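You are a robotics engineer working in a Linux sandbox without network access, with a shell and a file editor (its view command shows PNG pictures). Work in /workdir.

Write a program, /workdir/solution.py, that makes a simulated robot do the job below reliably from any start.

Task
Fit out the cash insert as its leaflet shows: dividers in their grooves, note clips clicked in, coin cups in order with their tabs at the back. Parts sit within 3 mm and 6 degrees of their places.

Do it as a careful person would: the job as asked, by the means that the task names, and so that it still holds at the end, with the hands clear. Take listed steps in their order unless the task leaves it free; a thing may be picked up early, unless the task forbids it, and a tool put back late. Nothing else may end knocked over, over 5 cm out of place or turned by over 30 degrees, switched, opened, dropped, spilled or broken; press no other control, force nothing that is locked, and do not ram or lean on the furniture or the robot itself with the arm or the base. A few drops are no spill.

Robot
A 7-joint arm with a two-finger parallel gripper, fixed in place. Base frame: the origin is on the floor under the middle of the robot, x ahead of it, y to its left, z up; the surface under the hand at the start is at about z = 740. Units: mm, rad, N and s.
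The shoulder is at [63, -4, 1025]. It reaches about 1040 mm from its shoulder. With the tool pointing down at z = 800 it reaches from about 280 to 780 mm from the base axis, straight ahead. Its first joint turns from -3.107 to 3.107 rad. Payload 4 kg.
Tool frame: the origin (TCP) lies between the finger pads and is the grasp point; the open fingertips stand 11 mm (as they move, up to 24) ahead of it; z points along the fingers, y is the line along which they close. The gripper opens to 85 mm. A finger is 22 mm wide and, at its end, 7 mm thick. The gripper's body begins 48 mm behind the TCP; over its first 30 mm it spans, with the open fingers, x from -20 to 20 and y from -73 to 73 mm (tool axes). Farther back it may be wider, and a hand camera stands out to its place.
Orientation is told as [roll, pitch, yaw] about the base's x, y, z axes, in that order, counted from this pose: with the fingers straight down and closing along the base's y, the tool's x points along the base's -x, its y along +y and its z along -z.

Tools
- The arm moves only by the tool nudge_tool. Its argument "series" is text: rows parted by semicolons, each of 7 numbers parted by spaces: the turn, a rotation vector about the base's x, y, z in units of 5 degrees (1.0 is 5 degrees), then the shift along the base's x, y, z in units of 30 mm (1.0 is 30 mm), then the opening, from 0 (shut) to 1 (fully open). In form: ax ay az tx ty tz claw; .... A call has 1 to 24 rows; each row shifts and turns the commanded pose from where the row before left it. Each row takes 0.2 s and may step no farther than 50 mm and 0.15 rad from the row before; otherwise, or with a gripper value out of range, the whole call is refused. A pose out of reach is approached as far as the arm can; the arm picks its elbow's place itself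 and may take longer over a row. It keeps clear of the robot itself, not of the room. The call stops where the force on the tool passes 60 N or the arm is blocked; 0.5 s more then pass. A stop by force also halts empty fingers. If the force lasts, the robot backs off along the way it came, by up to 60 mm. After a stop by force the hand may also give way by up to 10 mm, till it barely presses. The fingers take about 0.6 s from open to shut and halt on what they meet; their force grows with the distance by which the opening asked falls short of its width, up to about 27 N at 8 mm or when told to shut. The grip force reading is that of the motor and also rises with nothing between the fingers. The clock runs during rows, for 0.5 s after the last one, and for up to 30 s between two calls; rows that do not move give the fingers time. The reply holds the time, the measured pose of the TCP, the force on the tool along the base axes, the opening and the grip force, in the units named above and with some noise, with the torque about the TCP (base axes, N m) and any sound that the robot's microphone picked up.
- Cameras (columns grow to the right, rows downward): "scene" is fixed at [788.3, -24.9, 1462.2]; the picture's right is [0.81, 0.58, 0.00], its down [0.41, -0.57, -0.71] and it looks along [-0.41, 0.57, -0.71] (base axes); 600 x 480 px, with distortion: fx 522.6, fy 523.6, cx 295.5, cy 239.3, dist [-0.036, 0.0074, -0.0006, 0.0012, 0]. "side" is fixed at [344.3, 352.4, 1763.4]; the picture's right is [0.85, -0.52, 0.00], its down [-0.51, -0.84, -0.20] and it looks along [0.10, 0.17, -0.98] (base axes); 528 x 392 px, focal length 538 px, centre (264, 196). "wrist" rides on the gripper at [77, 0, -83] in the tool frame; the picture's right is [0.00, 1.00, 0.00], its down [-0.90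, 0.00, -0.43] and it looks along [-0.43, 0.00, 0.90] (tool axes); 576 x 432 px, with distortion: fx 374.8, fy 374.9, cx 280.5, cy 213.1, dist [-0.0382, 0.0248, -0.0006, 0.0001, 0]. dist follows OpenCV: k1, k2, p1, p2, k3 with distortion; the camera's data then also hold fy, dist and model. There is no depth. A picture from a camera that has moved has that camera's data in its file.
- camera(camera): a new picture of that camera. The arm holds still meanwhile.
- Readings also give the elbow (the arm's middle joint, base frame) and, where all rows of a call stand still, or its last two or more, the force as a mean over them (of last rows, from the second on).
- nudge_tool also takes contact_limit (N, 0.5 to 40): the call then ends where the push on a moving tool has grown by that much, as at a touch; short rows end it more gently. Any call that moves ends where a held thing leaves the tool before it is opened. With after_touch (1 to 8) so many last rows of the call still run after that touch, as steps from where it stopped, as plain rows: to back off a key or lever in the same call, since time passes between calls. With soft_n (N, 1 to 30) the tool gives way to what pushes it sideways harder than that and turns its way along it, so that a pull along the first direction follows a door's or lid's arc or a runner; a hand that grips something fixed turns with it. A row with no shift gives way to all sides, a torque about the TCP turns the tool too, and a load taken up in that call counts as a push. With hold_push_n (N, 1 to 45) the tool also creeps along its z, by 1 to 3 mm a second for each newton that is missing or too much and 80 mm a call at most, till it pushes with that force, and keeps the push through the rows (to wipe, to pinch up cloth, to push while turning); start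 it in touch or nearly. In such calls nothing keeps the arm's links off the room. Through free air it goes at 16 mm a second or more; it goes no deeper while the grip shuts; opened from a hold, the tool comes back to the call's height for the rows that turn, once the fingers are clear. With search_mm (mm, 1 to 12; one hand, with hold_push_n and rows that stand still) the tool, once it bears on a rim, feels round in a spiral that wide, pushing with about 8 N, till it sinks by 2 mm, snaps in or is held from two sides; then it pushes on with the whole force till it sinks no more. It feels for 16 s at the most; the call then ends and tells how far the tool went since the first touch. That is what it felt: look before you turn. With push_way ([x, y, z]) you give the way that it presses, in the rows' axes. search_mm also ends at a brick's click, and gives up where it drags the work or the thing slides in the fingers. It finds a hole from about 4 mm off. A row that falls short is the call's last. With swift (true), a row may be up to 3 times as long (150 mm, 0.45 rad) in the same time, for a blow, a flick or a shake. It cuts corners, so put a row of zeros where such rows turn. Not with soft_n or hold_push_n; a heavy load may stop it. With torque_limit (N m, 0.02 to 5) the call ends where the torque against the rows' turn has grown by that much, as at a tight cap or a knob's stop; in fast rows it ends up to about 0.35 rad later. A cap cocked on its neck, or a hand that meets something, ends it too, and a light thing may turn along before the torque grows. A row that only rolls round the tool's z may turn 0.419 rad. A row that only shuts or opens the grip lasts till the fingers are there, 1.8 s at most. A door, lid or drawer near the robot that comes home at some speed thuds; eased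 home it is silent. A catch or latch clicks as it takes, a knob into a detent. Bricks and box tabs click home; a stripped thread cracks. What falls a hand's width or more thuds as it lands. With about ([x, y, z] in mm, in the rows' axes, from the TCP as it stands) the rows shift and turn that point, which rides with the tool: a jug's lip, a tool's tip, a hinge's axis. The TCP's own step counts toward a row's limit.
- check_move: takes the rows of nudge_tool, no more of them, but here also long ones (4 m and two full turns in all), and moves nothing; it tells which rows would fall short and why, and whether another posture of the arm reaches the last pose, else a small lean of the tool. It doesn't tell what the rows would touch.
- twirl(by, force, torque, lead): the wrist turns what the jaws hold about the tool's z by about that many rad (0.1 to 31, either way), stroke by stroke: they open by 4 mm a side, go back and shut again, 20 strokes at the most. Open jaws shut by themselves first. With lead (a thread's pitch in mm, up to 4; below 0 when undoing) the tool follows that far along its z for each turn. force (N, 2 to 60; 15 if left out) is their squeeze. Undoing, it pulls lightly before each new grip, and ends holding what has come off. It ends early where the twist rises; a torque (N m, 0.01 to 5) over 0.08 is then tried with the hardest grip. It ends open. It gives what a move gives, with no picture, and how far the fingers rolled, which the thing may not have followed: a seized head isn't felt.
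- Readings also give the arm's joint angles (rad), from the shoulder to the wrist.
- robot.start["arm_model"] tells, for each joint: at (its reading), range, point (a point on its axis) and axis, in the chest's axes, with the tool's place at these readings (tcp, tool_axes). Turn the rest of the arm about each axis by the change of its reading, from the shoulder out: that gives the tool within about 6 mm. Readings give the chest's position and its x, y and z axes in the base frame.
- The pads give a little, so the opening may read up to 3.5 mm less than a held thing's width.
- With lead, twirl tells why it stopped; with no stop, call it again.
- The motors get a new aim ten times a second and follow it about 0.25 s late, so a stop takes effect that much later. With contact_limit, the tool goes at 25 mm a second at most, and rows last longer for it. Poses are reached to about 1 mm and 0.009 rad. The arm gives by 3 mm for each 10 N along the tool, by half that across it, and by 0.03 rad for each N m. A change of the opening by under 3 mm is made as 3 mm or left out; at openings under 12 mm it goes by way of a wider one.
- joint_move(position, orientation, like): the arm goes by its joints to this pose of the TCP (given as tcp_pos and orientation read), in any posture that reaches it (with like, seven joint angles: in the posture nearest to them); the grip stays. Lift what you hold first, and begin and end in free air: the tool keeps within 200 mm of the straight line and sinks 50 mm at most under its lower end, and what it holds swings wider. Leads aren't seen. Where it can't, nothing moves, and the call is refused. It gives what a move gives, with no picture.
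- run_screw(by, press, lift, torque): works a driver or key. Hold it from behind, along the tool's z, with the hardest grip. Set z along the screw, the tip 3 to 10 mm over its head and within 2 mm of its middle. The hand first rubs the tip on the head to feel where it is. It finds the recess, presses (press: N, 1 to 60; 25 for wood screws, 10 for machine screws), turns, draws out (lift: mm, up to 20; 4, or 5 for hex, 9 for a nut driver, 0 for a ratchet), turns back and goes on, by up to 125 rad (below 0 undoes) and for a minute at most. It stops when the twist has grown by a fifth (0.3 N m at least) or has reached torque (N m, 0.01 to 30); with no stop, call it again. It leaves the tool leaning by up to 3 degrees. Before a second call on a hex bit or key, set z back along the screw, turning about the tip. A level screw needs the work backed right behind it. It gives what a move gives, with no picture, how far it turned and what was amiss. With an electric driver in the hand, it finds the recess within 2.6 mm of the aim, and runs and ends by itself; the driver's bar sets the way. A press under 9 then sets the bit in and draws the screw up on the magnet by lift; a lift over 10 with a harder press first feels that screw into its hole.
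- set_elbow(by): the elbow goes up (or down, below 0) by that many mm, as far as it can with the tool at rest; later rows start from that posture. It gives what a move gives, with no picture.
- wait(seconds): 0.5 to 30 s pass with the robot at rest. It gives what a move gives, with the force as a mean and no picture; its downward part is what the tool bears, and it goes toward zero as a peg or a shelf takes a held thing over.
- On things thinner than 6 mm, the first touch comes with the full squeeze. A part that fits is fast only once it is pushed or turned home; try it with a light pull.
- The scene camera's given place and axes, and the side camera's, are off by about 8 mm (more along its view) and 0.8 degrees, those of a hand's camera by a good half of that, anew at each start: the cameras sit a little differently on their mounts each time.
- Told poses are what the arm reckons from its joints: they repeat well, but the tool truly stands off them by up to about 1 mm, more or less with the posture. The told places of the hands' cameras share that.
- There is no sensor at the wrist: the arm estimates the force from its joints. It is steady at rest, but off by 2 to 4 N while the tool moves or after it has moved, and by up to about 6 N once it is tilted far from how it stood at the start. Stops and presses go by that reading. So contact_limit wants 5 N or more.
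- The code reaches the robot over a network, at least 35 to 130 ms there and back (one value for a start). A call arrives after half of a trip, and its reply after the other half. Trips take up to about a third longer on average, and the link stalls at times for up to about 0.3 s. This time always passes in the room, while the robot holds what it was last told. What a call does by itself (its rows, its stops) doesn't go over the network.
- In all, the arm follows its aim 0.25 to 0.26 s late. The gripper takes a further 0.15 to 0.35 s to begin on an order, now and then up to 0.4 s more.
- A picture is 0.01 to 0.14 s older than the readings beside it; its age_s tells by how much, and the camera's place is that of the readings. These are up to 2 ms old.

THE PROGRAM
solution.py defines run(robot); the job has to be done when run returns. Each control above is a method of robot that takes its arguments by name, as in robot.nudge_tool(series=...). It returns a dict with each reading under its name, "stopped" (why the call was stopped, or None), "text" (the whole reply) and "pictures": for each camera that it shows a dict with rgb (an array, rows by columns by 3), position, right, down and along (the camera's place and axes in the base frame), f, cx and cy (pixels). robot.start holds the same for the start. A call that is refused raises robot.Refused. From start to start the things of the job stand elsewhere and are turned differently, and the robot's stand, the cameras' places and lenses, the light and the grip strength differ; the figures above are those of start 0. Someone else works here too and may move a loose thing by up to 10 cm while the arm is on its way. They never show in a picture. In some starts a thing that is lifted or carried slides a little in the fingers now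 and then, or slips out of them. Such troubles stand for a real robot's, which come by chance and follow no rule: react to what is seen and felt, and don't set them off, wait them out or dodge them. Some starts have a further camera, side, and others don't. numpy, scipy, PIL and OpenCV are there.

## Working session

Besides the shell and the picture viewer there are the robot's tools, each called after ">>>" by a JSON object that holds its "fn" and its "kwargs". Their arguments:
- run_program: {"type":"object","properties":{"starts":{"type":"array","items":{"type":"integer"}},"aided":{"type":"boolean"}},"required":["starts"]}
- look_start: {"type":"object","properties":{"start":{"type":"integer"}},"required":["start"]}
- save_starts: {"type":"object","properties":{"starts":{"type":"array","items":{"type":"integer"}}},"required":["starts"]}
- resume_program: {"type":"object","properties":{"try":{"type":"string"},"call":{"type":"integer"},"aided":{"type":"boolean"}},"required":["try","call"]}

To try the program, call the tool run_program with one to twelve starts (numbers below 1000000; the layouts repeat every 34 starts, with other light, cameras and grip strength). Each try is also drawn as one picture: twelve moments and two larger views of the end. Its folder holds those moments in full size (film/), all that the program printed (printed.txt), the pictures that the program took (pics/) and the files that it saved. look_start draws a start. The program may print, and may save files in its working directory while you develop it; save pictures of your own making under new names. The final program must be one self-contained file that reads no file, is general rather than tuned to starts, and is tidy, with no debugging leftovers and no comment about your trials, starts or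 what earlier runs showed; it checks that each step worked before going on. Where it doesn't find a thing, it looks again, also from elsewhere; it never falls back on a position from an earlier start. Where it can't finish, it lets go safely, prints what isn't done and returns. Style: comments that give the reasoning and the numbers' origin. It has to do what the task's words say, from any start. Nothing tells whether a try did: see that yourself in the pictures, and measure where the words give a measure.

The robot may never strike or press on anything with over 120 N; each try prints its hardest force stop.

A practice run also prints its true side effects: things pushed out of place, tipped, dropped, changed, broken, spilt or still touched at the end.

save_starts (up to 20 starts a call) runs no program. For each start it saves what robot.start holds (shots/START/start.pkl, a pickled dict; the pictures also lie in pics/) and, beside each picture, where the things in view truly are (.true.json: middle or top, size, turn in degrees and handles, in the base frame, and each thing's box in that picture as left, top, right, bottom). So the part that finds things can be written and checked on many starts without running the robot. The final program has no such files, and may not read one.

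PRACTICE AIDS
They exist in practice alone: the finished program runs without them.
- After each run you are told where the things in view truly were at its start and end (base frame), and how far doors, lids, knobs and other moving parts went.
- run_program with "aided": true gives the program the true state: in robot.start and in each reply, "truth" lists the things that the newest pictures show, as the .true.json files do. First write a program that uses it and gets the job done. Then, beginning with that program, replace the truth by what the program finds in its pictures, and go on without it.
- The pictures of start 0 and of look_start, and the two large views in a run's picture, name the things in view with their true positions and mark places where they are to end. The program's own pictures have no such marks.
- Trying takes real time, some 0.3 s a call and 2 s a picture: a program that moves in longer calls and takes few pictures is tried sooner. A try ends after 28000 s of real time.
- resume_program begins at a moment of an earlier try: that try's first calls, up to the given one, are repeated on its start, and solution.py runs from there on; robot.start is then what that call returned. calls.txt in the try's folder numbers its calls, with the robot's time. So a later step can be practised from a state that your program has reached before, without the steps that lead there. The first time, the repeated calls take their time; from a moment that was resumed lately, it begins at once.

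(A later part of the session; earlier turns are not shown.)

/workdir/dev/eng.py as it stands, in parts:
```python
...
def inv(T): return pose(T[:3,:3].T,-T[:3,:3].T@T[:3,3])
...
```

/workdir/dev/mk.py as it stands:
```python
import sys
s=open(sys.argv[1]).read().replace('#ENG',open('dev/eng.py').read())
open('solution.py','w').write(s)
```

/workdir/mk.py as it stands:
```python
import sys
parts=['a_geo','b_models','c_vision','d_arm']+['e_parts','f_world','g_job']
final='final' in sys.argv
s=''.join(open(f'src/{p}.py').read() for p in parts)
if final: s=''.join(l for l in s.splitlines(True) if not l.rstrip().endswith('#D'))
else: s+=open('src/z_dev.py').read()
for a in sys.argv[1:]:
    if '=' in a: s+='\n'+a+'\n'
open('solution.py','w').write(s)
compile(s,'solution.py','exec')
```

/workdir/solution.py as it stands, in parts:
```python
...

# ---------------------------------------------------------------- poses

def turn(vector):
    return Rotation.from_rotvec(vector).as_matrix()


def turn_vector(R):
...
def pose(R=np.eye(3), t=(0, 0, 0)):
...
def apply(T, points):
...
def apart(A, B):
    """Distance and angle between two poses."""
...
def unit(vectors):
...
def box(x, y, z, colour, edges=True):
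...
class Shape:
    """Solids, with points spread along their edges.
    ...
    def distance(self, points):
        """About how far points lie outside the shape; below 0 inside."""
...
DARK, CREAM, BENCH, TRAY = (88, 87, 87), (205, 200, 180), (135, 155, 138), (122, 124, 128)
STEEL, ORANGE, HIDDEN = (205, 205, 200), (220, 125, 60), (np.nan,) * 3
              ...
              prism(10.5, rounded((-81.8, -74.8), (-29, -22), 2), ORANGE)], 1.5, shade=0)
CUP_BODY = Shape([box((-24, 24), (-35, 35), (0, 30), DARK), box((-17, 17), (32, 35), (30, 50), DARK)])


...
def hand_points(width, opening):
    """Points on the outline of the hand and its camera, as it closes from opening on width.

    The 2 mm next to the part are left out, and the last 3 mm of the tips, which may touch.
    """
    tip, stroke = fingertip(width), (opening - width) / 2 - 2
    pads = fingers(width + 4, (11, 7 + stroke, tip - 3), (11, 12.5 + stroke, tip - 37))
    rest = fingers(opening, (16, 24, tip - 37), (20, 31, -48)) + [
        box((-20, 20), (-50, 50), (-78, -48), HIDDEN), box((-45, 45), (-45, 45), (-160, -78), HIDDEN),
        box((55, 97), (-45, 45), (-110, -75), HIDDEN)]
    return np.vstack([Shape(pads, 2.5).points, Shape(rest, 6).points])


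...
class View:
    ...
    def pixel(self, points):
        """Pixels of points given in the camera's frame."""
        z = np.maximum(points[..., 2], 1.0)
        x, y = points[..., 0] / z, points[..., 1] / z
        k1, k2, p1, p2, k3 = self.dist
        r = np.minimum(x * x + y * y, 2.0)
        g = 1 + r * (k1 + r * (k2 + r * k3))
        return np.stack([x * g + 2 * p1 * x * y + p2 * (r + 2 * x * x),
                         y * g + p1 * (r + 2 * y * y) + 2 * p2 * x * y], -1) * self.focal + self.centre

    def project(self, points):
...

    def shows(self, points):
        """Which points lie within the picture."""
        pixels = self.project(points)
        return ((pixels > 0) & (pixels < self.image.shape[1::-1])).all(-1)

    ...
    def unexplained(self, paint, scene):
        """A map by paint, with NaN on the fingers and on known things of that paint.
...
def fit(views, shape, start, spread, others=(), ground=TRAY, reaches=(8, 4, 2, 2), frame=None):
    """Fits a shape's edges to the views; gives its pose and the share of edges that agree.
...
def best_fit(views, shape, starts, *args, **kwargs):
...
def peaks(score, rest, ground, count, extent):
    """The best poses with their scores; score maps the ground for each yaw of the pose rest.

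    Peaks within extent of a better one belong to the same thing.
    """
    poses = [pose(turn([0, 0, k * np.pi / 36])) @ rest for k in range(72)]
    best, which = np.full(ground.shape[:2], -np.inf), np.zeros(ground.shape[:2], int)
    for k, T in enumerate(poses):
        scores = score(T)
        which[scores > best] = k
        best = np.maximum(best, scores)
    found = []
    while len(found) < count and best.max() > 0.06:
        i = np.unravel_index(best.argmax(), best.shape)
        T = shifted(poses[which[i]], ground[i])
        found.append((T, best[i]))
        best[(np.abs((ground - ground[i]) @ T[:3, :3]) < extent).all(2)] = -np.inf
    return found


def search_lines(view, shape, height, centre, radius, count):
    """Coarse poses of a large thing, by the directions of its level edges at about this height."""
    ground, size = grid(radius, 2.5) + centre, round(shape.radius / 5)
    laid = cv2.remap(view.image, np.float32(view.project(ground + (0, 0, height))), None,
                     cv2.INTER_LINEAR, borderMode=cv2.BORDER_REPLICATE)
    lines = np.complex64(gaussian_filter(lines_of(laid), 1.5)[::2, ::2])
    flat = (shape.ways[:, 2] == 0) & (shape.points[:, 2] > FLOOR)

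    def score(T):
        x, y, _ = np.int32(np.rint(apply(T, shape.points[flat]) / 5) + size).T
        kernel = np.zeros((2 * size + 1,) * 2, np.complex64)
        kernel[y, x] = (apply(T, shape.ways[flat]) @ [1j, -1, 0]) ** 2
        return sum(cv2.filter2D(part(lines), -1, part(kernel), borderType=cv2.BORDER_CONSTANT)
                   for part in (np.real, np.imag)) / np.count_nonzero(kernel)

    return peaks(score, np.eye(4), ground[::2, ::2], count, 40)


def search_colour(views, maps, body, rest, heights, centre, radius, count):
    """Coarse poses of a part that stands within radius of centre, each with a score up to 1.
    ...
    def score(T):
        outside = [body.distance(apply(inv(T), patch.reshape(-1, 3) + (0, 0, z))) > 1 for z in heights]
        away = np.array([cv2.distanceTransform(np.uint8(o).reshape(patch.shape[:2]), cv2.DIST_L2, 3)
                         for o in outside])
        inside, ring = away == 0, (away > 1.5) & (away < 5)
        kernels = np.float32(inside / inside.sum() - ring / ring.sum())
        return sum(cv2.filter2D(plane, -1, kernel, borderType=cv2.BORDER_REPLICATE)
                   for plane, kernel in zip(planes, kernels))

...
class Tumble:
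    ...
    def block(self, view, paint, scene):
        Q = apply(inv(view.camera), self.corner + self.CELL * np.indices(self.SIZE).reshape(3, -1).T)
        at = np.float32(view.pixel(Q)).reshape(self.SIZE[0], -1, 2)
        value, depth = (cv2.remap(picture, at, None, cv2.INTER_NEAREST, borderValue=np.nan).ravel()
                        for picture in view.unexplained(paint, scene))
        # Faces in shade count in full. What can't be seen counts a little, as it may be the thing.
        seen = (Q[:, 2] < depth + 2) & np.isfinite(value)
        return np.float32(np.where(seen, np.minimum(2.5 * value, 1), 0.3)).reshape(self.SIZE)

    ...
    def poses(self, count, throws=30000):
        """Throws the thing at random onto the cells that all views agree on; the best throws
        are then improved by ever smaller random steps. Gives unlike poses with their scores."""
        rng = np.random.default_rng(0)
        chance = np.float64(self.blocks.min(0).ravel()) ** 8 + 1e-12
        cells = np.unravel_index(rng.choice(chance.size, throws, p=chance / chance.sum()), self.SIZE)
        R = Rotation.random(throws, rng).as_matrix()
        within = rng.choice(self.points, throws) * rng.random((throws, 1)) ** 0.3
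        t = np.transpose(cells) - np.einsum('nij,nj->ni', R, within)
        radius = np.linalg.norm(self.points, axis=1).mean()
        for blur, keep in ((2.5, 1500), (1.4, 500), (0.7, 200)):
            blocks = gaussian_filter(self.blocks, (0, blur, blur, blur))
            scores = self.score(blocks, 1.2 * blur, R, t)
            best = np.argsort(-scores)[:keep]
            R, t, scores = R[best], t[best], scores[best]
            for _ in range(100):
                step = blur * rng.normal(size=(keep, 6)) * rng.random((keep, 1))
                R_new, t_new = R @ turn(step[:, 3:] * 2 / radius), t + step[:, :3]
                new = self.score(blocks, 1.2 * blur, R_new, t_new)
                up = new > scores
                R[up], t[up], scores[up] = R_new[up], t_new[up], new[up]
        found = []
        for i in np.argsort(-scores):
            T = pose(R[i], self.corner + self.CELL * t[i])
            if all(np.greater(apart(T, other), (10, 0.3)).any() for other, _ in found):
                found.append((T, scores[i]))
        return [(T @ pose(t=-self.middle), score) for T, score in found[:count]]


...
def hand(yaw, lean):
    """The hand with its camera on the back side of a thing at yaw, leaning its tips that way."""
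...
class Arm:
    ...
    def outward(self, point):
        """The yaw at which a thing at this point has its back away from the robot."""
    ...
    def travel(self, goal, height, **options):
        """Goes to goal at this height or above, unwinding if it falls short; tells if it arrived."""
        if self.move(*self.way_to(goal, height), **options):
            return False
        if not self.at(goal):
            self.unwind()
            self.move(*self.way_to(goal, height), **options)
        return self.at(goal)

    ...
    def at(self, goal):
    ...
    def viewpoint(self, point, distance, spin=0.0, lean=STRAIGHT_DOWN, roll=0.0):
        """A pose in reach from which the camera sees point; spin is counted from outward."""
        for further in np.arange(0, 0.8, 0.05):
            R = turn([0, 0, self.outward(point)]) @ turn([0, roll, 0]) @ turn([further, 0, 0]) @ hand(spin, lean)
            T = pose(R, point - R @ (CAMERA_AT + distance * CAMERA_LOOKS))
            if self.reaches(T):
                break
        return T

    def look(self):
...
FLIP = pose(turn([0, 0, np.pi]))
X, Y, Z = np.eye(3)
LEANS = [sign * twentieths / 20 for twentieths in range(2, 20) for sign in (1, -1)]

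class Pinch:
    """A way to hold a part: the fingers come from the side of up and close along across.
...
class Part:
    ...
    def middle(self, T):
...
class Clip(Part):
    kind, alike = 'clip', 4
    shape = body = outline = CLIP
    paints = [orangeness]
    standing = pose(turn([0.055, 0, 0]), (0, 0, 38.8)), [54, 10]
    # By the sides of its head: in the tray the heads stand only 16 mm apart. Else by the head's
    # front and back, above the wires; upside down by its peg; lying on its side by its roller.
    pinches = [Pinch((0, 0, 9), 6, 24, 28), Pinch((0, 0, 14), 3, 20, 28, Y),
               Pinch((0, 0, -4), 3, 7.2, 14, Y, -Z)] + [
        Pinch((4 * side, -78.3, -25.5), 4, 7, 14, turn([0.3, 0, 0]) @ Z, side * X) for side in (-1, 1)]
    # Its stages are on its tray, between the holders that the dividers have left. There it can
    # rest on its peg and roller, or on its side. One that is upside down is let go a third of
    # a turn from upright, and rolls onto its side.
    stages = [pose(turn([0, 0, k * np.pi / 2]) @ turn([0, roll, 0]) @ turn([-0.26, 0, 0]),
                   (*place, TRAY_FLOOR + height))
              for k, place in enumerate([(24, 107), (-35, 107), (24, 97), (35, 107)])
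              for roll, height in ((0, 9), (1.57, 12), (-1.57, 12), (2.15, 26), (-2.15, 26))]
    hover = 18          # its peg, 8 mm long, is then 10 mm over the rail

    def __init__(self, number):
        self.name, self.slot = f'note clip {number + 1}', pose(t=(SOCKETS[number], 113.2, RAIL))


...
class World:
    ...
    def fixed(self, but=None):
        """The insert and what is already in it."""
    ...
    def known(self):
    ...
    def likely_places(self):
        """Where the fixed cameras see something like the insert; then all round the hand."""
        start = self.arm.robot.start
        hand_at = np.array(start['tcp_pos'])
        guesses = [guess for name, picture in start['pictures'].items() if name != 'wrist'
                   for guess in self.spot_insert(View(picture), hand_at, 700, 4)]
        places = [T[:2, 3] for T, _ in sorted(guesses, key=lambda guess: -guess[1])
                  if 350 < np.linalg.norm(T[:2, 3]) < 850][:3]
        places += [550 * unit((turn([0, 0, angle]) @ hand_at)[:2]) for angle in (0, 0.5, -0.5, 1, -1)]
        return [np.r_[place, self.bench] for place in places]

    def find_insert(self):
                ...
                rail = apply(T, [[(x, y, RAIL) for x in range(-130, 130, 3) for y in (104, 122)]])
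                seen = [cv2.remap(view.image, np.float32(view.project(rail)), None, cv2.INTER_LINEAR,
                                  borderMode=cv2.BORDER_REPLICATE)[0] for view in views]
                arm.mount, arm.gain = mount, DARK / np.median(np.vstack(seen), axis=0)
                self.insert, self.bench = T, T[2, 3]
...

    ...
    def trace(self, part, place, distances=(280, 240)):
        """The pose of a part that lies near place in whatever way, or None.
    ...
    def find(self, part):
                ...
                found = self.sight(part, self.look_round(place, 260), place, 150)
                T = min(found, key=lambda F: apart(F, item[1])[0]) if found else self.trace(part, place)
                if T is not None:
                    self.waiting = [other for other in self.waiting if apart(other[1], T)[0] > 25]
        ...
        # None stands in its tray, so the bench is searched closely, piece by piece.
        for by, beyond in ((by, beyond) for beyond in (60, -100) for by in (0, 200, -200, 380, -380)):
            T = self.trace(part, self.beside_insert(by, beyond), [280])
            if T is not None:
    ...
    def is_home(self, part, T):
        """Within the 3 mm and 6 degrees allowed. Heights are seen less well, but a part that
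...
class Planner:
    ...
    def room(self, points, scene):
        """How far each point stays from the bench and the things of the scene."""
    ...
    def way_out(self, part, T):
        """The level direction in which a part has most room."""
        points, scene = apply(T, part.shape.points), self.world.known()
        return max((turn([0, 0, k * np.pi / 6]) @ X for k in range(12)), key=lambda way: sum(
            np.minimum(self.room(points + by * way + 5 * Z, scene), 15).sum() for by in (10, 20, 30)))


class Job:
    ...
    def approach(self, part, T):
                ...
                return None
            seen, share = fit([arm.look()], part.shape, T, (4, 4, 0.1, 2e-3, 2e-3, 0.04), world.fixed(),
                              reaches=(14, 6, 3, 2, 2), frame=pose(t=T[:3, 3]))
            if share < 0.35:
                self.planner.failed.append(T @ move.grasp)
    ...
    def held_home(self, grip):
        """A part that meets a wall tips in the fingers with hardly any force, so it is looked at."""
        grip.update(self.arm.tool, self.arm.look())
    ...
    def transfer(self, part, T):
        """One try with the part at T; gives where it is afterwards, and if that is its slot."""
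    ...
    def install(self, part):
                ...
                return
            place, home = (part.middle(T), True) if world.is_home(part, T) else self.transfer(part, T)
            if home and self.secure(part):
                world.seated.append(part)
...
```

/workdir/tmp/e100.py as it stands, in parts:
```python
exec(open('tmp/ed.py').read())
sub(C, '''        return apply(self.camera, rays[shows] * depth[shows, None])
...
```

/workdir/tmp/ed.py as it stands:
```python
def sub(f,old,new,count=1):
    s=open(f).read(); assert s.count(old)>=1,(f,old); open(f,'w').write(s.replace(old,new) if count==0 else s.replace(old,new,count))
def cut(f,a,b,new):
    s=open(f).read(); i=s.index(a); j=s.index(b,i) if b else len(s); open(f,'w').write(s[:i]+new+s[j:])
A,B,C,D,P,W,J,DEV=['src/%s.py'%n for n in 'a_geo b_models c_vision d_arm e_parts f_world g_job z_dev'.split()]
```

```bash
cd /workdir && cat > tmp/e101.py <<'EOF'
exec(open('tmp/ed.py').read())
sub(B,'''CUP_BODY = Shape([box((-24, 24), (-35, 35), (0, 30), DARK), box((-17, 17), (32, 35), (30, 50), DARK)])''',
'''CUP_BODY = Shape([box((-24, 24), (-35, 35), (0, 30), DARK),
                  box((-17, 17), (32, 35), (30, 50), DARK)])''')
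sub(B,'''        box((-20, 20), (-50, 50), (-78, -48), HIDDEN), box((-45, 45), (-45, 45), (-160, -78), HIDDEN),
''','''        box((-20, 20), (-50, 50), (-78, -48), HIDDEN),
        box((-45, 45), (-45, 45), (-160, -78), HIDDEN),
''')
sub(C,'''        return np.stack([x * g + 2 * p1 * x * y + p2 * (r + 2 * x * x),
                         y * g + p1 * (r + 2 * y * y) + 2 * p2 * x * y], -1) * self.focal + self.centre
''','''        bent = [x * g + 2 * p1 * x * y + p2 * (r + 2 * x * x),
                y * g + 2 * p2 * x * y + p1 * (r + 2 * y * y)]
        return np.stack(bent, -1) * self.focal + self.centre
''')
sub(C,'''        outside = [body.distance(apply(inv(T), patch.reshape(-1, 3) + (0, 0, z))) > 1 for z in heights]
''','''        outside = [body.distance(apply(inv(T), patch.reshape(-1, 3) + z * Z)) > 1 for z in heights]
''')
sub(C,'''        Q = apply(inv(view.camera), self.corner + self.CELL * np.indices(self.SIZE).reshape(3, -1).T)
''','''        cells = np.indices(self.SIZE).reshape(3, -1).T
        Q = apply(inv(view.camera), self.corner + self.CELL * cells)
''')
sub(C,'''        cells = np.unravel_index(rng.choice(chance.size, throws, p=chance / chance.sum()), self.SIZE)
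''','''        chance /= chance.sum()
        cells = np.unravel_index(rng.choice(chance.size, throws, p=chance), self.SIZE)
''')
sub(D,'''"""Goes to goal at this height or above, unwinding if it falls short; tells if it arrived."""''',
'''"""Goes to goal at this height or above, unwinding if need be; tells if it arrived."""''')
sub(D,'''        for further in np.arange(0, 0.8, 0.05):
            R = turn([0, 0, self.outward(point)]) @ turn([0, roll, 0]) @ turn([further, 0, 0]) @ hand(spin, lean)
''','''        facing = turn([0, 0, self.outward(point)]) @ turn([0, roll, 0])
        for further in np.arange(0, 0.8, 0.05):
            R = facing @ turn([further, 0, 0]) @ hand(spin, lean)
''')
sub(P,'''               Pinch((0, 0, -4), 3, 7.2, 14, Y, -Z)] + [
        Pinch((4 * side, -78.3, -25.5), 4, 7, 14, turn([0.3, 0, 0]) @ Z, side * X) for side in (-1, 1)]
''','''               Pinch((0, 0, -4), 3, 7.2, 14, Y, -Z)]
    pinches += [Pinch((4 * side, -78.3, -25.5), 4, 7, 14, turn([0.3, 0, 0]) @ Z, side * X)
                for side in (-1, 1)]
''')
sub(P,'''X, Y, Z = np.eye(3)
''','')
sub(A,'''# ---------------------------------------------------------------- poses

''','''# ---------------------------------------------------------------- poses

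X, Y, Z = np.eye(3)


''')
sub(W,'''        places += [550 * unit((turn([0, 0, angle]) @ hand_at)[:2]) for angle in (0, 0.5, -0.5, 1, -1)]
''','''        places += [550 * unit((turn(angle * Z) @ hand_at)[:2]) for angle in (0, 0.5, -0.5, 1, -1)]
''')
sub(W,'''                seen = [cv2.remap(view.image, np.float32(view.project(rail)), None, cv2.INTER_LINEAR,
                                  borderMode=cv2.BORDER_REPLICATE)[0] for view in views]
''','''                seen = [view.colours(rail)[0] for view in views]
''')
sub(C,'''    laid = cv2.remap(view.image, np.float32(view.project(ground + (0, 0, height))), None,
                     cv2.INTER_LINEAR, borderMode=cv2.BORDER_REPLICATE)
''','''    laid = view.colours(ground + (0, 0, height))
''')
sub(C,'''    def shows(self, points):
''','''    def colours(self, points):
        """The picture's colours at rows and columns of points."""
        return cv2.remap(self.image, np.float32(self.project(points)), None, cv2.INTER_LINEAR,
                         borderMode=cv2.BORDER_REPLICATE)

    def shows(self, points):
''')
sub(W,'''        found = []
        for paint in part.paints:
            maps = [view.unexplained(paint, self.fixed())[0] for view in views]
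            for T, score in search_colour(views, maps, part.body, *part.standing,
                                          np.r_[centre[:2], self.bench], radius, 3 * part.alike + 1):
                T, share = best_fit(views, part.shape, T @ part.twins, (4, 6, 0.1, 1e-3, 1e-3, 0.06),
                                    self.fixed())
''','''        found, centre = [], np.r_[centre[:2], self.bench]
        for paint in part.paints:
            maps = [view.unexplained(paint, self.fixed())[0] for view in views]
            for T, score in search_colour(views, maps, part.body, *part.standing, centre, radius,
                                          3 * part.alike + 1):
                T, share = best_fit(views, part.shape, T @ part.twins,
                                    (4, 6, 0.1, 1e-3, 1e-3, 0.06), self.fixed())
''')
sub(W,'''                T = min(found, key=lambda F: apart(F, item[1])[0]) if found else self.trace(part, place)
''','''                T = (min(found, key=lambda F: apart(F, item[1])[0]) if found
                     else self.trace(part, place))
''')
sub(W,'''        for by, beyond in ((by, beyond) for beyond in (60, -100) for by in (0, 200, -200, 380, -380)):
''','''        for beyond, by in product((60, -100), (0, 200, -200, 380, -380)):
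''')
sub(J,'''        points, scene = apply(T, part.shape.points), self.world.known()
        return max((turn([0, 0, k * np.pi / 6]) @ X for k in range(12)), key=lambda way: sum(
            np.minimum(self.room(points + by * way + 5 * Z, scene), 15).sum() for by in (10, 20, 30)))
''','''        points, scene = apply(T, part.shape.points) + 5 * Z, self.world.known()
        return max((turn([0, 0, k * np.pi / 6]) @ X for k in range(12)), key=lambda way: sum(
            np.minimum(self.room(points + by * way, scene), 15).sum() for by in (10, 20, 30)))
''')
sub(J,'''            seen, share = fit([arm.look()], part.shape, T, (4, 4, 0.1, 2e-3, 2e-3, 0.04), world.fixed(),
                              reaches=(14, 6, 3, 2, 2), frame=pose(t=T[:3, 3]))
''','''            seen, share = fit([arm.look()], part.shape, T, (4, 4, 0.1, 2e-3, 2e-3, 0.04),
                              world.fixed(), reaches=(14, 6, 3, 2, 2), frame=pose(t=T[:3, 3]))
''')
sub(J,'''"""A part that meets a wall tips in the fingers with hardly any force, so it is looked at."""''',
'''"""A part that meets a wall tips in the fingers with hardly any force, so it's looked at."""''')
sub(J,'''            place, home = (part.middle(T), True) if world.is_home(part, T) else self.transfer(part, T)
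''','''            place, home = part.middle(T), world.is_home(part, T)
            if not home:
                place, home = self.transfer(part, T)
''')
EOF
python3 tmp/e101.py && python3 mk.py final && python3 tmp/unused.py; awk 'length>100{print FNR": "$0}' solution.py; timeout 100 python3 -c "import solution" && cp solution.py tmp/final_a.py
```

```text
undefined set()
```

>>> {"fn": "run_program", "kwargs": {"starts": [152,154,157,158,160,162,163,165,167,169,170,186]}}

```text
start 152: the program ran to its end; ended at 558 s after 354 calls; force stops 0; side effects: none; picture: runs/025_start152/film.png
truly, at the start (base frame, mm): spare cash insert middle [484.0, 402.0, 760.0], turned -144.0 degrees; note divider middle [672.0, 291.0, 769.0], turned -43.0 degrees; note divider middle [707.0, 258.0, 769.0], turned -43.0 degrees; note divider middle [742.0, 225.0, 769.0], turned -43.0 degrees; coin cup middle [190.0, 541.0, 769.0], turned -46.0 degrees; coin cup middle [337.0, 682.0, 769.0], turned -46.0 degrees; coin cup middle [321.0, 555.0, 769.0], turned -46.0 degrees; coin cup middle [246.0, 483.0, 769.0], turned -46.0 degrees; coin cup middle [265.0, 613.0, 769.0], turned -46.0 degrees; note clip middle [564.0, 192.0, 770.0], turned -43.0 degrees; note clip middle [594.0, 165.0, 770.0], turned -43.0 degrees; note clip middle [623.0, 138.0, 770.0], turned -43.0 degrees; note clip middle [652.0, 110.0, 770.0], turned -43.0 degrees; narrow parts tray middle [653.0, 199.0, 759.0], turned -43.0 degrees; banknote middle [709.0, -389.0, 810.0], its own corners [[642.0, -363.0, 810.0], [734.0, -455.0, 810.0], [775.0, -414.0, 810.0], [683.0, -322.0, 810.0]], 100% lying open; cash drawer middle [617.0, -440.0, 812.0], slid to 108.0 (shut 0.0, open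 270.0)
truly, at the end (base frame, mm): spare cash insert middle [484.0, 402.0, 760.0], turned -144.0 degrees; note divider middle [556.0, 416.0, 771.0], turned -145.0 degrees; note divider middle [502.0, 376.0, 771.0], turned -144.0 degrees; note divider middle [448.0, 338.0, 771.0], turned -144.0 degrees; coin cup middle [522.0, 531.0, 771.0], turned -144.0 degrees; coin cup middle [480.0, 500.0, 771.0], turned -145.0 degrees; coin cup middle [437.0, 468.0, 771.0], turned -145.0 degrees; coin cup middle [393.0, 438.0, 771.0], turned -145.0 degrees; coin cup middle [349.0, 406.0, 771.0], turned -144.0 degrees; note clip middle [609.0, 398.0, 774.0], turned -144.0 degrees; note clip middle [556.0, 359.0, 774.0], turned -144.0 degrees; note clip middle [502.0, 320.0, 774.0], turned -144.0 degrees; note clip middle [448.0, 281.0, 774.0], turned -144.0 degrees; cash insert leaflet middle [718.0, 589.0, 873.0], turned -46.0 degrees; narrow parts tray middle [293.0, 584.0, 746.0], turned -46.0 degrees; narrow parts tray middle [653.0, 199.0, 759.0], turned -43.0 degrees
truly, parts that move: cash drawer slides from 0 (shut) to 270 (open) mm: 108 at the start, 108 to 108 on the way, 108 at the end
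The insert is fitted out.

start 154: the program ran to its end; ended at 508 s after 345 calls; force stops 0; side effects: none; picture: runs/025_start154/film.png
truly, at the start (base frame, mm): spare cash insert middle [408.0, 320.0, 760.0], turned -134.0 degrees; note divider middle [595.0, 246.0, 769.0], turned -45.0 degrees; note divider middle [629.0, 212.0, 769.0], turned -45.0 degrees; note divider middle [663.0, 178.0, 769.0], turned -45.0 degrees; coin cup middle [114.0, 427.0, 769.0], turned -34.0 degrees; coin cup middle [228.0, 597.0, 769.0], turned -34.0 degrees; coin cup middle [239.0, 469.0, 769.0], turned -34.0 degrees; coin cup middle [181.0, 383.0, 769.0], turned -34.0 degrees; coin cup middle [172.0, 513.0, 769.0], turned -34.0 degrees; note clip middle [483.0, 153.0, 770.0], turned -46.0 degrees; note clip middle [511.0, 124.0, 770.0], turned -46.0 degrees; note clip middle [539.0, 96.0, 770.0], turned -46.0 degrees; note clip middle [567.0, 67.0, 770.0], turned -46.0 degrees; narrow parts tray middle [572.0, 156.0, 759.0], turned -45.0 degrees
truly, at the end (base frame, mm): spare cash insert middle [408.0, 320.0, 760.0], turned -134.0 degrees; note divider middle [477.0, 346.0, 771.0], turned -134.0 degrees; note divider middle [431.0, 299.0, 771.0], turned -134.0 degrees; note divider middle [385.0, 250.0, 771.0], turned -134.0 degrees; coin cup middle [424.0, 454.0, 771.0], turned -134.0 degrees; coin cup middle [386.0, 415.0, 771.0], turned -133.0 degrees; coin cup middle [350.0, 377.0, 771.0], turned -134.0 degrees; coin cup middle [312.0, 338.0, 771.0], turned -133.0 degrees; coin cup middle [276.0, 301.0, 771.0], turned -134.0 degrees; note clip middle [533.0, 338.0, 774.0], turned -134.0 degrees; note clip middle [487.0, 290.0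, 774.0], turned -134.0 degrees; note clip middle [441.0, 242.0, 774.0], turned -134.0 degrees; note clip middle [395.0, 195.0, 774.0], turned -134.0 degrees; narrow parts tray middle [205.0, 491.0, 746.0], turned -34.0 degrees; cash insert leaflet middle [688.0, 486.0, 873.0], turned -50.0 degrees; narrow parts tray middle [572.0, 156.0, 759.0], turned -45.0 degrees
The insert is fitted out.

start 157: the program ran to its end; ended at 524 s after 345 calls; force stops 0; side effects: none; picture: runs/025_start157/film.png
truly, at the start (base frame, mm): spare cash insert middle [357.0, 440.0, 760.0], turned -133.0 degrees; note divider middle [560.0, 352.0, 769.0], turned -34.0 degrees; note divider middle [600.0, 325.0, 769.0], turned -34.0 degrees; note divider middle [640.0, 299.0, 769.0], turned -34.0 degrees; coin cup middle [83.0, 553.0, 769.0], turned -44.0 degrees; coin cup middle [226.0, 699.0, 769.0], turned -44.0 degrees; coin cup middle [213.0, 572.0, 769.0], turned -44.0 degrees; coin cup middle [140.0, 497.0, 769.0], turned -44.0 degrees; coin cup middle [156.0, 628.0, 769.0], turned -44.0 degrees; note clip middle [469.0, 238.0, 770.0], turned -34.0 degrees; note clip middle [503.0, 215.0, 770.0], turned -34.0 degrees; note clip middle [536.0, 193.0, 770.0], turned -34.0 degrees; note clip middle [569.0, 171.0, 770.0], turned -34.0 degrees; narrow parts tray middle [556.0, 259.0, 759.0], turned -34.0 degrees
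truly, at the end (base frame, mm): spare cash insert middle [357.0, 439.0, 760.0], turned -133.0 degrees; note divider middle [426.0, 466.0, 771.0], turned -133.0 degrees; note divider middle [381.0, 418.0, 771.0], turned -133.0 degrees; note divider middle [335.0, 369.0, 771.0], turned -133.0 degrees; coin cup middle [370.0, 572.0, 771.0], turned -133.0 degrees; coin cup middle [334.0, 534.0, 771.0], turned -133.0 degrees; coin cup middle [298.0, 494.0, 771.0], turned -133.0 degrees; coin cup middle [262.0, 457.0, 771.0], turned -133.0 degrees; coin cup middle [225.0, 416.0, 771.0], turned -132.0 degrees; note clip middle [481.0, 460.0, 774.0], turned -133.0 degrees; note clip middle [436.0, 411.0, 774.0], turned -133.0 degrees; note clip middle [390.0, 362.0, 774.0], turned -132.0 degrees; note clip middle [345.0, 314.0, 774.0], turned -132.0 degrees; narrow parts tray middle [185.0, 600.0, 746.0], turned -44.0 degrees; cash insert leaflet middle [593.0, 658.0, 873.0], turned -49.0 degrees; narrow parts tray middle [556.0, 258.0, 759.0], turned -34.0 degrees
The insert is fitted out.

start 158: the program ran to its end; ended at 558 s after 347 calls; force stops 0; side effects: none; picture: runs/025_start158/film.png
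truly, at the start (base frame, mm): spare cash insert middle [414.0, 353.0, 760.0], turned 53.0 degrees; note divider middle [608.0, 235.0, 769.0], turned -41.0 degrees; note divider middle [644.0, 204.0, 769.0], turned -41.0 degrees; note divider middle [680.0, 172.0, 769.0], turned -41.0 degrees; coin cup middle [91.0, 441.0, 769.0], turned -44.0 degrees; coin cup middle [233.0, 587.0, 769.0], turned -44.0 degrees; coin cup middle [221.0, 460.0, 769.0], turned -44.0 degrees; coin cup middle [148.0, 385.0, 769.0], turned -44.0 degrees; coin cup middle [163.0, 516.0, 769.0], turned -44.0 degrees; note clip middle [504.0, 133.0, 770.0], turned -41.0 degrees; note clip middle [534.0, 107.0, 770.0], turned -41.0 degrees; note clip middle [564.0, 81.0, 770.0], turned -41.0 degrees; note clip middle [594.0, 54.0, 770.0], turned -41.0 degrees; drawer lock key middle [414.0, -381.0, 828.0], turned to 0.0 degrees (shut 0.0, open 90.0); minus key middle [628.0, -432.0, 927.0], slid to -0.0 (shut 0.0, open 3.0); escape key middle [641.0, -445.0, 931.0], slid to -0.0 (shut 0.0, open 3.0)
truly, at the end (base frame, mm): spare cash insert middle [415.0, 352.0, 760.0], turned 53.0 degrees; note divider middle [349.0, 318.0, 771.0], turned 53.0 degrees; note divider middle [389.0, 371.0, 771.0], turned 53.0 degrees; note divider middle [429.0, 424.0, 771.0], turned 53.0 degrees; coin cup middle [417.0, 218.0, 771.0], turned 54.0 degrees; coin cup middle [448.0, 260.0, 771.0], turned 54.0 degrees; coin cup middle [479.0, 303.0, 771.0], turned 53.0 degrees; coin cup middle [512.0, 346.0, 771.0], turned 53.0 degrees; coin cup middle [544.0, 389.0, 771.0], turned 53.0 degrees; note clip middle [293.0, 318.0, 774.0], turned 53.0 degrees; note clip middle [333.0, 371.0, 774.0], turned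 53.0 degrees; note clip middle [373.0, 424.0, 774.0], turned 53.0 degrees; note clip middle [413.0, 477.0, 774.0], turned 53.0 degrees; cash insert leaflet middle [660.0, 557.0, 873.0], turned -44.0 degrees; narrow parts tray middle [192.0, 488.0, 746.0], turned -44.0 degrees; narrow parts tray middle [591.0, 144.0, 759.0], turned -41.0 degrees
truly, parts that move: drawer lock key turns from 0 (shut) to 90 (open) degrees: 0 at the start, 0 to 0 on the way, 0 at the end; minus key slides from 0 (shut) to 3 (open) mm: -0 at the start, -0 to -0 on the way, -0 at the end; escape key slides from 0 (shut) to 3 (open) mm: -0 at the start, -0 to -0 on the way, -0 at the end
The insert is fitted out.

start 160: the program ran to its end; ended at 503 s after 345 calls; force stops 0; side effects: none; picture: runs/025_start160/film.png
truly, at the start (base frame, mm): spare cash insert middle [405.0, 334.0, 760.0], turned -123.0 degrees; note divider middle [622.0, 236.0, 769.0], turned -40.0 degrees; note divider middle [659.0, 205.0, 769.0], turned -40.0 degrees; note divider middle [696.0, 174.0, 769.0], turned -40.0 degrees; coin cup middle [88.0, 436.0, 769.0], turned -43.0 degrees; coin cup middle [226.0, 586.0, 769.0], turned -43.0 degrees; coin cup middle [217.0, 458.0, 769.0], turned -43.0 degrees; coin cup middle [146.0, 382.0, 769.0], turned -43.0 degrees; coin cup middle [158.0, 513.0, 769.0], turned -43.0 degrees; note clip middle [520.0, 132.0, 770.0], turned -40.0 degrees; note clip middle [550.0, 106.0, 770.0], turned -40.0 degrees; note clip middle [581.0, 80.0, 770.0], turned -40.0 degrees; note clip middle [612.0, 55.0, 770.0], turned -40.0 degrees; narrow parts tray middle [188.0, 485.0, 746.0], turned -43.0 degrees; cash insert leaflet middle [572.0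, 597.0, 873.0], turned -51.0 degrees
truly, at the end (base frame, mm): spare cash insert middle [405.0, 334.0, 760.0], turned -123.0 degrees; note divider middle [468.0, 373.0, 771.0], turned -122.0 degrees; note divider middle [431.0, 317.0, 771.0], turned -123.0 degrees; note divider middle [396.0, 261.0, 771.0], turned -122.0 degrees; coin cup middle [395.0, 468.0, 771.0], turned -123.0 degrees; coin cup middle [365.0, 423.0, 771.0], turned -122.0 degrees; coin cup middle [337.0, 377.0, 771.0], turned -123.0 degrees; coin cup middle [308.0, 334.0, 771.0], turned -123.0 degrees; coin cup middle [279.0, 288.0, 771.0], turned -122.0 degrees; note clip middle [524.0, 377.0, 774.0], turned -123.0 degrees; note clip middle [488.0, 320.0, 774.0], turned -123.0 degrees; note clip middle [452.0, 264.0, 774.0], turned -123.0 degrees; note clip middle [416.0, 208.0, 774.0], turned -123.0 degrees; cash insert leaflet middle [572.0, 597.0, 873.0], turned -51.0 degrees; narrow parts tray middle [188.0, 485.0, 746.0], turned -43.0 degrees; narrow parts tray middle [609.0, 142.0, 759.0], turned -40.0 degrees
The insert is fitted out.

start 162: the program ran to its end; ended at 517 s after 345 calls; force stops 0; side effects: none; picture: runs/025_start162/film.png
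truly, at the start (base frame, mm): spare cash insert middle [305.0, 376.0, 760.0], turned -125.0 degrees; note divider middle [535.0, 300.0, 769.0], turned -48.0 degrees; note divider middle [567.0, 265.0, 769.0], turned -48.0 degrees; note divider middle [599.0, 230.0, 769.0], turned -48.0 degrees; coin cup middle [33.0, 561.0, 769.0], turned -52.0 degrees; coin cup middle [194.0, 687.0, 769.0], turned -52.0 degrees; coin cup middle [165.0, 562.0, 769.0], turned -52.0 degrees; coin cup middle [83.0, 498.0, 769.0], turned -52.0 degrees; coin cup middle [115.0, 625.0, 769.0], turned -52.0 degrees; note clip middle [419.0, 211.0, 770.0], turned -48.0 degrees; note clip middle [446.0, 182.0, 770.0], turned -48.0 degrees; note clip middle [473.0, 152.0, 770.0], turned -48.0 degrees; note clip middle [500.0, 123.0, 770.0], turned -48.0 degrees; narrow parts tray middle [140.0, 593.0, 746.0], turned -52.0 degrees
truly, at the end (base frame, mm): spare cash insert middle [305.0, 376.0, 760.0], turned -125.0 degrees; note divider middle [369.0, 413.0, 771.0], turned -125.0 degrees; note divider middle [331.0, 358.0, 771.0], turned -124.0 degrees; note divider middle [294.0, 303.0, 771.0], turned -124.0 degrees; coin cup middle [299.0, 511.0, 771.0], turned -125.0 degrees; coin cup middle [270.0, 467.0, 771.0], turned -125.0 degrees; coin cup middle [239.0, 422.0, 771.0], turned -125.0 degrees; coin cup middle [208.0, 379.0, 771.0], turned -125.0 degrees; coin cup middle [178.0, 335.0, 771.0], turned -125.0 degrees; note clip middle [425.0, 415.0, 774.0], turned -125.0 degrees; note clip middle [387.0, 360.0, 774.0], turned -125.0 degrees; note clip middle [349.0, 305.0, 774.0], turned -125.0 degrees; note clip middle [311.0, 251.0, 774.0], turned -125.0 degrees; narrow parts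 tray middle [140.0, 593.0, 746.0], turned -52.0 degrees; cash insert leaflet middle [463.0, 689.0, 873.0], turned -45.0 degrees; narrow parts tray middle [509.0, 210.0, 759.0], turned -48.0 degrees
The insert is fitted out.

start 163: the program ran to its end; ended at 542 s after 353 calls; force stops 0; side effects: none; picture: runs/025_start163/film.png
truly, at the start (base frame, mm): spare cash insert middle [360.0, 372.0, 760.0], turned -141.0 degrees; note divider middle [580.0, 278.0, 769.0], turned -39.0 degrees; note divider middle [617.0, 247.0, 769.0], turned -39.0 degrees; note divider middle [654.0, 217.0, 769.0], turned -39.0 degrees; coin cup middle [29.0, 491.0, 769.0], turned -44.0 degrees; coin cup middle [171.0, 637.0, 769.0], turned -44.0 degrees; coin cup middle [159.0, 510.0, 769.0], turned -44.0 degrees; coin cup middle [87.0, 435.0, 769.0], turned -44.0 degrees; coin cup middle [102.0, 565.0, 769.0], turned -44.0 degrees; note clip middle [478.0, 173.0, 770.0], turned -40.0 degrees; note clip middle [509.0, 148.0, 770.0], turned -39.0 degrees; note clip middle [540.0, 122.0, 770.0], turned -39.0 degrees; note clip middle [571.0, 97.0, 770.0], turned -39.0 degrees; narrow parts tray middle [566.0, 186.0, 759.0], turned -39.0 degrees
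truly, at the end (base frame, mm): spare cash insert middle [360.0, 371.0, 760.0], turned -141.0 degrees; note divider middle [328.0, 305.0, 771.0], turned -141.0 degrees; note divider middle [431.0, 389.0, 771.0], turned -141.0 degrees; note divider middle [380.0, 348.0, 771.0], turned -141.0 degrees; coin cup middle [391.0, 502.0, 771.0], turned -141.0 degrees; coin cup middle [350.0, 469.0, 771.0], turned -141.0 degrees; coin cup middle [309.0, 436.0, 771.0], turned -142.0 degrees; coin cup middle [267.0, 402.0, 771.0], turned -140.0 degrees; coin cup middle [226.0, 368.0, 771.0], turned -141.0 degrees; note clip middle [486.0, 374.0, 774.0], turned -141.0 degrees; note clip middle [434.0, 332.0, 774.0], turned -140.0 degrees; note clip middle [383.0, 290.0, 774.0], turned -140.0 degrees; note clip middle [331.0, 249.0, 774.0], turned -141.0 degrees; narrow parts tray middle [130.0, 537.0, 746.0], turned -44.0 degrees; cash insert leaflet middle [636.0, 531.0, 873.0], turned -43.0 degrees; narrow parts tray middle [566.0, 186.0, 759.0], turned -39.0 degrees
The insert is fitted out.

start 165: the program ran to its end; ended at 547 s after 376 calls; force stops 0; side effects: none; picture: runs/025_start165/film.png
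truly, at the start (base frame, mm): spare cash insert middle [437.0, 446.0, 760.0], turned -49.0 degrees; note divider middle [633.0, 323.0, 769.0], turned -40.0 degrees; note divider middle [670.0, 292.0, 769.0], turned -40.0 degrees; note divider middle [707.0, 262.0, 769.0], turned -40.0 degrees; coin cup middle [148.0, 606.0, 769.0], turned -50.0 degrees; coin cup middle [304.0, 737.0, 769.0], turned -50.0 degrees; coin cup middle [279.0, 612.0, 769.0], turned -50.0 degrees; coin cup middle [200.0, 545.0, 769.0], turned -50.0 degrees; coin cup middle [228.0, 673.0, 769.0], turned -50.0 degrees; note clip middle [531.0, 219.0, 770.0], turned -40.0 degrees; note clip middle [562.0, 193.0, 770.0], turned -40.0 degrees; note clip middle [593.0, 167.0, 770.0], turned -40.0 degrees; note clip middle [624.0, 142.0, 770.0], turned -40.0 degrees; narrow parts tray middle [619.0, 231.0, 759.0], turned -40.0 degrees
truly, at the end (base frame, mm): spare cash insert middle [436.0, 445.0, 760.0], turned -49.0 degrees; note divider middle [416.0, 516.0, 771.0], turned -49.0 degrees; note divider middle [461.0, 466.0, 771.0], turned -49.0 degrees; note divider middle [505.0, 416.0, 771.0], turned -49.0 degrees; coin cup middle [305.0, 472.0, 771.0], turned -50.0 degrees; coin cup middle [340.0, 431.0, 771.0], turned -49.0 degrees; coin cup middle [376.0, 391.0, 771.0], turned -50.0 degrees; coin cup middle [410.0, 351.0, 771.0], turned -49.0 degrees; coin cup middle [446.0, 311.0, 771.0], turned -50.0 degrees; note clip middle [428.0, 571.0, 774.0], turned -49.0 degrees; note clip middle [472.0, 522.0, 774.0], turned -49.0 degrees; note clip middle [516.0, 471.0, 774.0], turned -49.0 degrees; note clip middle [560.0, 421.0, 774.0], turned -49.0 degrees; narrow parts tray middle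 [253.0, 642.0, 746.0], turned -50.0 degrees; cash insert leaflet middle [642.0, 711.0, 873.0], turned -43.0 degrees; narrow parts tray middle [624.0, 227.0, 759.0], turned -40.0 degrees
The insert is fitted out.

start 167: the program ran to its end; ended at 495 s after 345 calls; force stops 0; side effects: none; picture: runs/025_start167/film.png
truly, at the start (base frame, mm): spare cash insert middle [422.0, 498.0, 760.0], turned -49.0 degrees; note divider middle [647.0, 392.0, 769.0], turned -53.0 degrees; note divider middle [676.0, 354.0, 769.0], turned -53.0 degrees; note divider middle [705.0, 316.0, 769.0], turned -53.0 degrees; coin cup middle [120.0, 640.0, 769.0], turned -46.0 degrees; coin cup middle [268.0, 781.0, 769.0], turned -46.0 degrees; coin cup middle [250.0, 654.0, 769.0], turned -46.0 degrees; coin cup middle [175.0, 582.0, 769.0], turned -46.0 degrees; coin cup middle [195.0, 712.0, 769.0], turned -46.0 degrees; note clip middle [524.0, 314.0, 770.0], turned -53.0 degrees; note clip middle [548.0, 282.0, 770.0], turned -53.0 degrees; note clip middle [572.0, 250.0, 770.0], turned -53.0 degrees; note clip middle [596.0, 218.0, 770.0], turned -53.0 degrees; narrow parts tray middle [612.0, 306.0, 759.0], turned -53.0 degrees
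truly, at the end (base frame, mm): spare cash insert middle [422.0, 498.0, 760.0], turned -49.0 degrees; note divider middle [402.0, 569.0, 771.0], turned -49.0 degrees; note divider middle [446.0, 519.0, 771.0], turned -49.0 degrees; note divider middle [489.0, 469.0, 771.0], turned -49.0 degrees; coin cup middle [290.0, 525.0, 771.0], turned -49.0 degrees; coin cup middle [324.0, 485.0, 771.0], turned -49.0 degrees; coin cup middle [360.0, 445.0, 771.0], turned -49.0 degrees; coin cup middle [395.0, 404.0, 771.0], turned -49.0 degrees; coin cup middle [431.0, 365.0, 771.0], turned -49.0 degrees; note clip middle [414.0, 623.0, 774.0], turned -48.0 degrees; note clip middle [458.0, 573.0, 774.0], turned -49.0 degrees; note clip middle [501.0, 523.0, 774.0], turned -49.0 degrees; note clip middle [545.0, 473.0, 774.0], turned -49.0 degrees; narrow parts tray middle [223.0, 683.0, 746.0], turned -46.0 degrees; cash insert leaflet middle [704.0, 700.0, 873.0], turned -36.0 degrees; narrow parts tray middle [612.0, 307.0, 759.0], turned -53.0 degrees
The insert is fitted out.

start 169: the program ran to its end; ended at 481 s after 345 calls; force stops 0; side effects: none; picture: runs/025_start169/film.png
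truly, at the start (base frame, mm): spare cash insert middle [289.0, 497.0, 760.0], turned -49.0 degrees; note divider middle [501.0, 379.0, 769.0], turned -50.0 degrees; note divider middle [532.0, 342.0, 769.0], turned -50.0 degrees; note divider middle [562.0, 305.0, 769.0], turned -50.0 degrees; coin cup middle [16.0, 635.0, 769.0], turned -43.0 degrees; coin cup middle [155.0, 784.0, 769.0], turned -43.0 degrees; coin cup middle [146.0, 657.0, 769.0], turned -43.0 degrees; coin cup middle [75.0, 580.0, 769.0], turned -43.0 degrees; coin cup middle [87.0, 711.0, 769.0], turned -43.0 degrees; note clip middle [381.0, 295.0, 770.0], turned -50.0 degrees; note clip middle [407.0, 264.0, 770.0], turned -50.0 degrees; note clip middle [432.0, 233.0, 770.0], turned -50.0 degrees; note clip middle [458.0, 203.0, 770.0], turned -50.0 degrees; narrow parts tray middle [470.0, 291.0, 759.0], turned -50.0 degrees; banknote middle [532.0, -283.0, 810.0], its own corners [[465.0, -257.0, 810.0], [557.0, -349.0, 810.0], [598.0, -308.0, 810.0], [506.0, -216.0, 810.0]], 100% lying open
truly, at the end (base frame, mm): spare cash insert middle [289.0, 497.0, 760.0], turned -49.0 degrees; note divider middle [269.0, 568.0, 771.0], turned -49.0 degrees; note divider middle [313.0, 518.0, 771.0], turned -49.0 degrees; note divider middle [356.0, 467.0, 771.0], turned -49.0 degrees; coin cup middle [157.0, 525.0, 771.0], turned -49.0 degrees; coin cup middle [192.0, 484.0, 771.0], turned -49.0 degrees; coin cup middle [225.0, 444.0, 771.0], turned -49.0 degrees; coin cup middle [262.0, 404.0, 771.0], turned -49.0 degrees; coin cup middle [295.0, 363.0, 771.0], turned -49.0 degrees; note clip middle [282.0, 623.0, 774.0], turned -50.0 degrees; note clip middle [326.0, 572.0, 774.0],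 turned -49.0 degrees; note clip middle [369.0, 521.0, 774.0], turned -49.0 degrees; note clip middle [412.0, 471.0, 774.0], turned -49.0 degrees; narrow parts tray middle [116.0, 684.0, 746.0], turned -43.0 degrees; cash insert leaflet middle [507.0, 765.0, 873.0], turned -37.0 degrees; narrow parts tray middle [469.0, 291.0, 759.0], turned -50.0 degrees
The insert is fitted out.

start 170: the program ran to its end; ended at 509 s after 346 calls; force stops 0; side effects: none; picture: runs/025_start170/film.png
truly, at the start (base frame, mm): spare cash insert middle [408.0, 531.0, 760.0], turned -46.0 degrees; note divider middle [594.0, 435.0, 769.0], turned -40.0 degrees; note divider middle [630.0, 404.0, 769.0], turned -40.0 degrees; note divider middle [667.0, 373.0, 769.0], turned -40.0 degrees; coin cup middle [148.0, 680.0, 769.0], turned -45.0 degrees; coin cup middle [292.0, 825.0, 769.0], turned -45.0 degrees; coin cup middle [278.0, 698.0, 769.0], turned -45.0 degrees; coin cup middle [205.0, 624.0, 769.0], turned -45.0 degrees; coin cup middle [222.0, 754.0, 769.0], turned -45.0 degrees; note clip middle [491.0, 332.0, 770.0], turned -40.0 degrees; note clip middle [521.0, 306.0, 770.0], turned -40.0 degrees; note clip middle [552.0, 280.0, 770.0], turned -40.0 degrees; note clip middle [582.0, 254.0, 770.0], turned -40.0 degrees; narrow parts tray middle [579.0, 343.0, 759.0], turned -40.0 degrees
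truly, at the end (base frame, mm): spare cash insert middle [407.0, 530.0, 760.0], turned -47.0 degrees; note divider middle [384.0, 600.0, 771.0], turned -47.0 degrees; note divider middle [430.0, 552.0, 771.0], turned -47.0 degrees; note divider middle [475.0, 503.0, 771.0], turned -47.0 degrees; coin cup middle [274.0, 552.0, 771.0], turned -46.0 degrees; coin cup middle [311.0, 514.0, 771.0], turned -47.0 degrees; coin cup middle [347.0, 476.0, 771.0], turned -47.0 degrees; coin cup middle [382.0, 436.0, 771.0], turned -47.0 degrees; coin cup middle [420.0, 397.0, 771.0], turned -47.0 degrees; note clip middle [395.0, 655.0, 774.0], turned -47.0 degrees; note clip middle [440.0, 607.0, 774.0], turned -47.0 degrees; note clip middle [486.0, 558.0, 774.0], turned -46.0 degrees; note clip middle [531.0, 509.0, 774.0], turned -47.0 degrees; narrow parts tray middle [250.0, 726.0, 746.0], turned -45.0 degrees; cash insert leaflet middle [693.0, 708.0, 873.0], turned -40.0 degrees; narrow parts tray middle [577.0, 343.0, 759.0], turned -40.0 degrees
The insert is fitted out.

start 186: the program ran to its end; ended at 507 s after 346 calls; force stops 0; side effects: none; picture: runs/025_start186/film.png
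truly, at the start (base frame, mm): spare cash insert middle [484.0, 402.0, 760.0], turned -144.0 degrees; note divider middle [672.0, 291.0, 769.0], turned -43.0 degrees; note divider middle [707.0, 258.0, 769.0], turned -43.0 degrees; note divider middle [742.0, 225.0, 769.0], turned -43.0 degrees; coin cup middle [190.0, 541.0, 769.0], turned -46.0 degrees; coin cup middle [337.0, 682.0, 769.0], turned -46.0 degrees; coin cup middle [321.0, 555.0, 769.0], turned -46.0 degrees; coin cup middle [246.0, 483.0, 769.0], turned -46.0 degrees; coin cup middle [265.0, 613.0, 769.0], turned -46.0 degrees; note clip middle [564.0, 192.0, 770.0], turned -43.0 degrees; note clip middle [594.0, 165.0, 770.0], turned -43.0 degrees; note clip middle [623.0, 138.0, 770.0], turned -43.0 degrees; note clip middle [652.0, 110.0, 770.0], turned -43.0 degrees; drawer lock key middle [484.0, -310.0, 828.0], turned to 0.0 degrees (shut 0.0, open 90.0); coin middle [573.0, -335.0, 821.0], turned 81.0 degrees; coin middle [591.0, -354.0, 821.0], turned -57.0 degrees
truly, at the end (base frame, mm): spare cash insert middle [484.0, 402.0, 760.0], turned -144.0 degrees; note divider middle [556.0, 416.0, 771.0], turned -144.0 degrees; note divider middle [502.0, 377.0, 771.0], turned -144.0 degrees; note divider middle [448.0, 338.0, 771.0], turned -144.0 degrees; coin cup middle [522.0, 531.0, 771.0], turned -144.0 degrees; coin cup middle [479.0, 500.0, 771.0], turned -144.0 degrees; coin cup middle [436.0, 469.0, 771.0], turned -144.0 degrees; coin cup middle [393.0, 437.0, 771.0], turned -144.0 degrees; coin cup middle [349.0, 406.0, 771.0], turned -144.0 degrees; note clip middle [610.0, 398.0, 774.0], turned -144.0 degrees; note clip middle [556.0, 359.0, 774.0], turned -144.0 degrees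; note clip middle [502.0, 320.0, 774.0], turned -144.0 degrees; note clip middle [448.0, 281.0, 774.0], turned -144.0 degrees; cash insert leaflet middle [718.0, 589.0, 873.0], turned -46.0 degrees; narrow parts tray middle [293.0, 584.0, 746.0], turned -46.0 degrees; narrow parts tray middle [653.0, 199.0, 759.0], turned -43.0 degrees
truly, parts that move: drawer lock key turns from 0 (shut) to 90 (open) degrees: 0 at the start, 0 to 0 on the way, 0 at the end; void key slides from 0 (shut) to 3 (open) mm: -0 at the start, -0 to -0 on the way, -0 at the end
The insert is fitted out.
```

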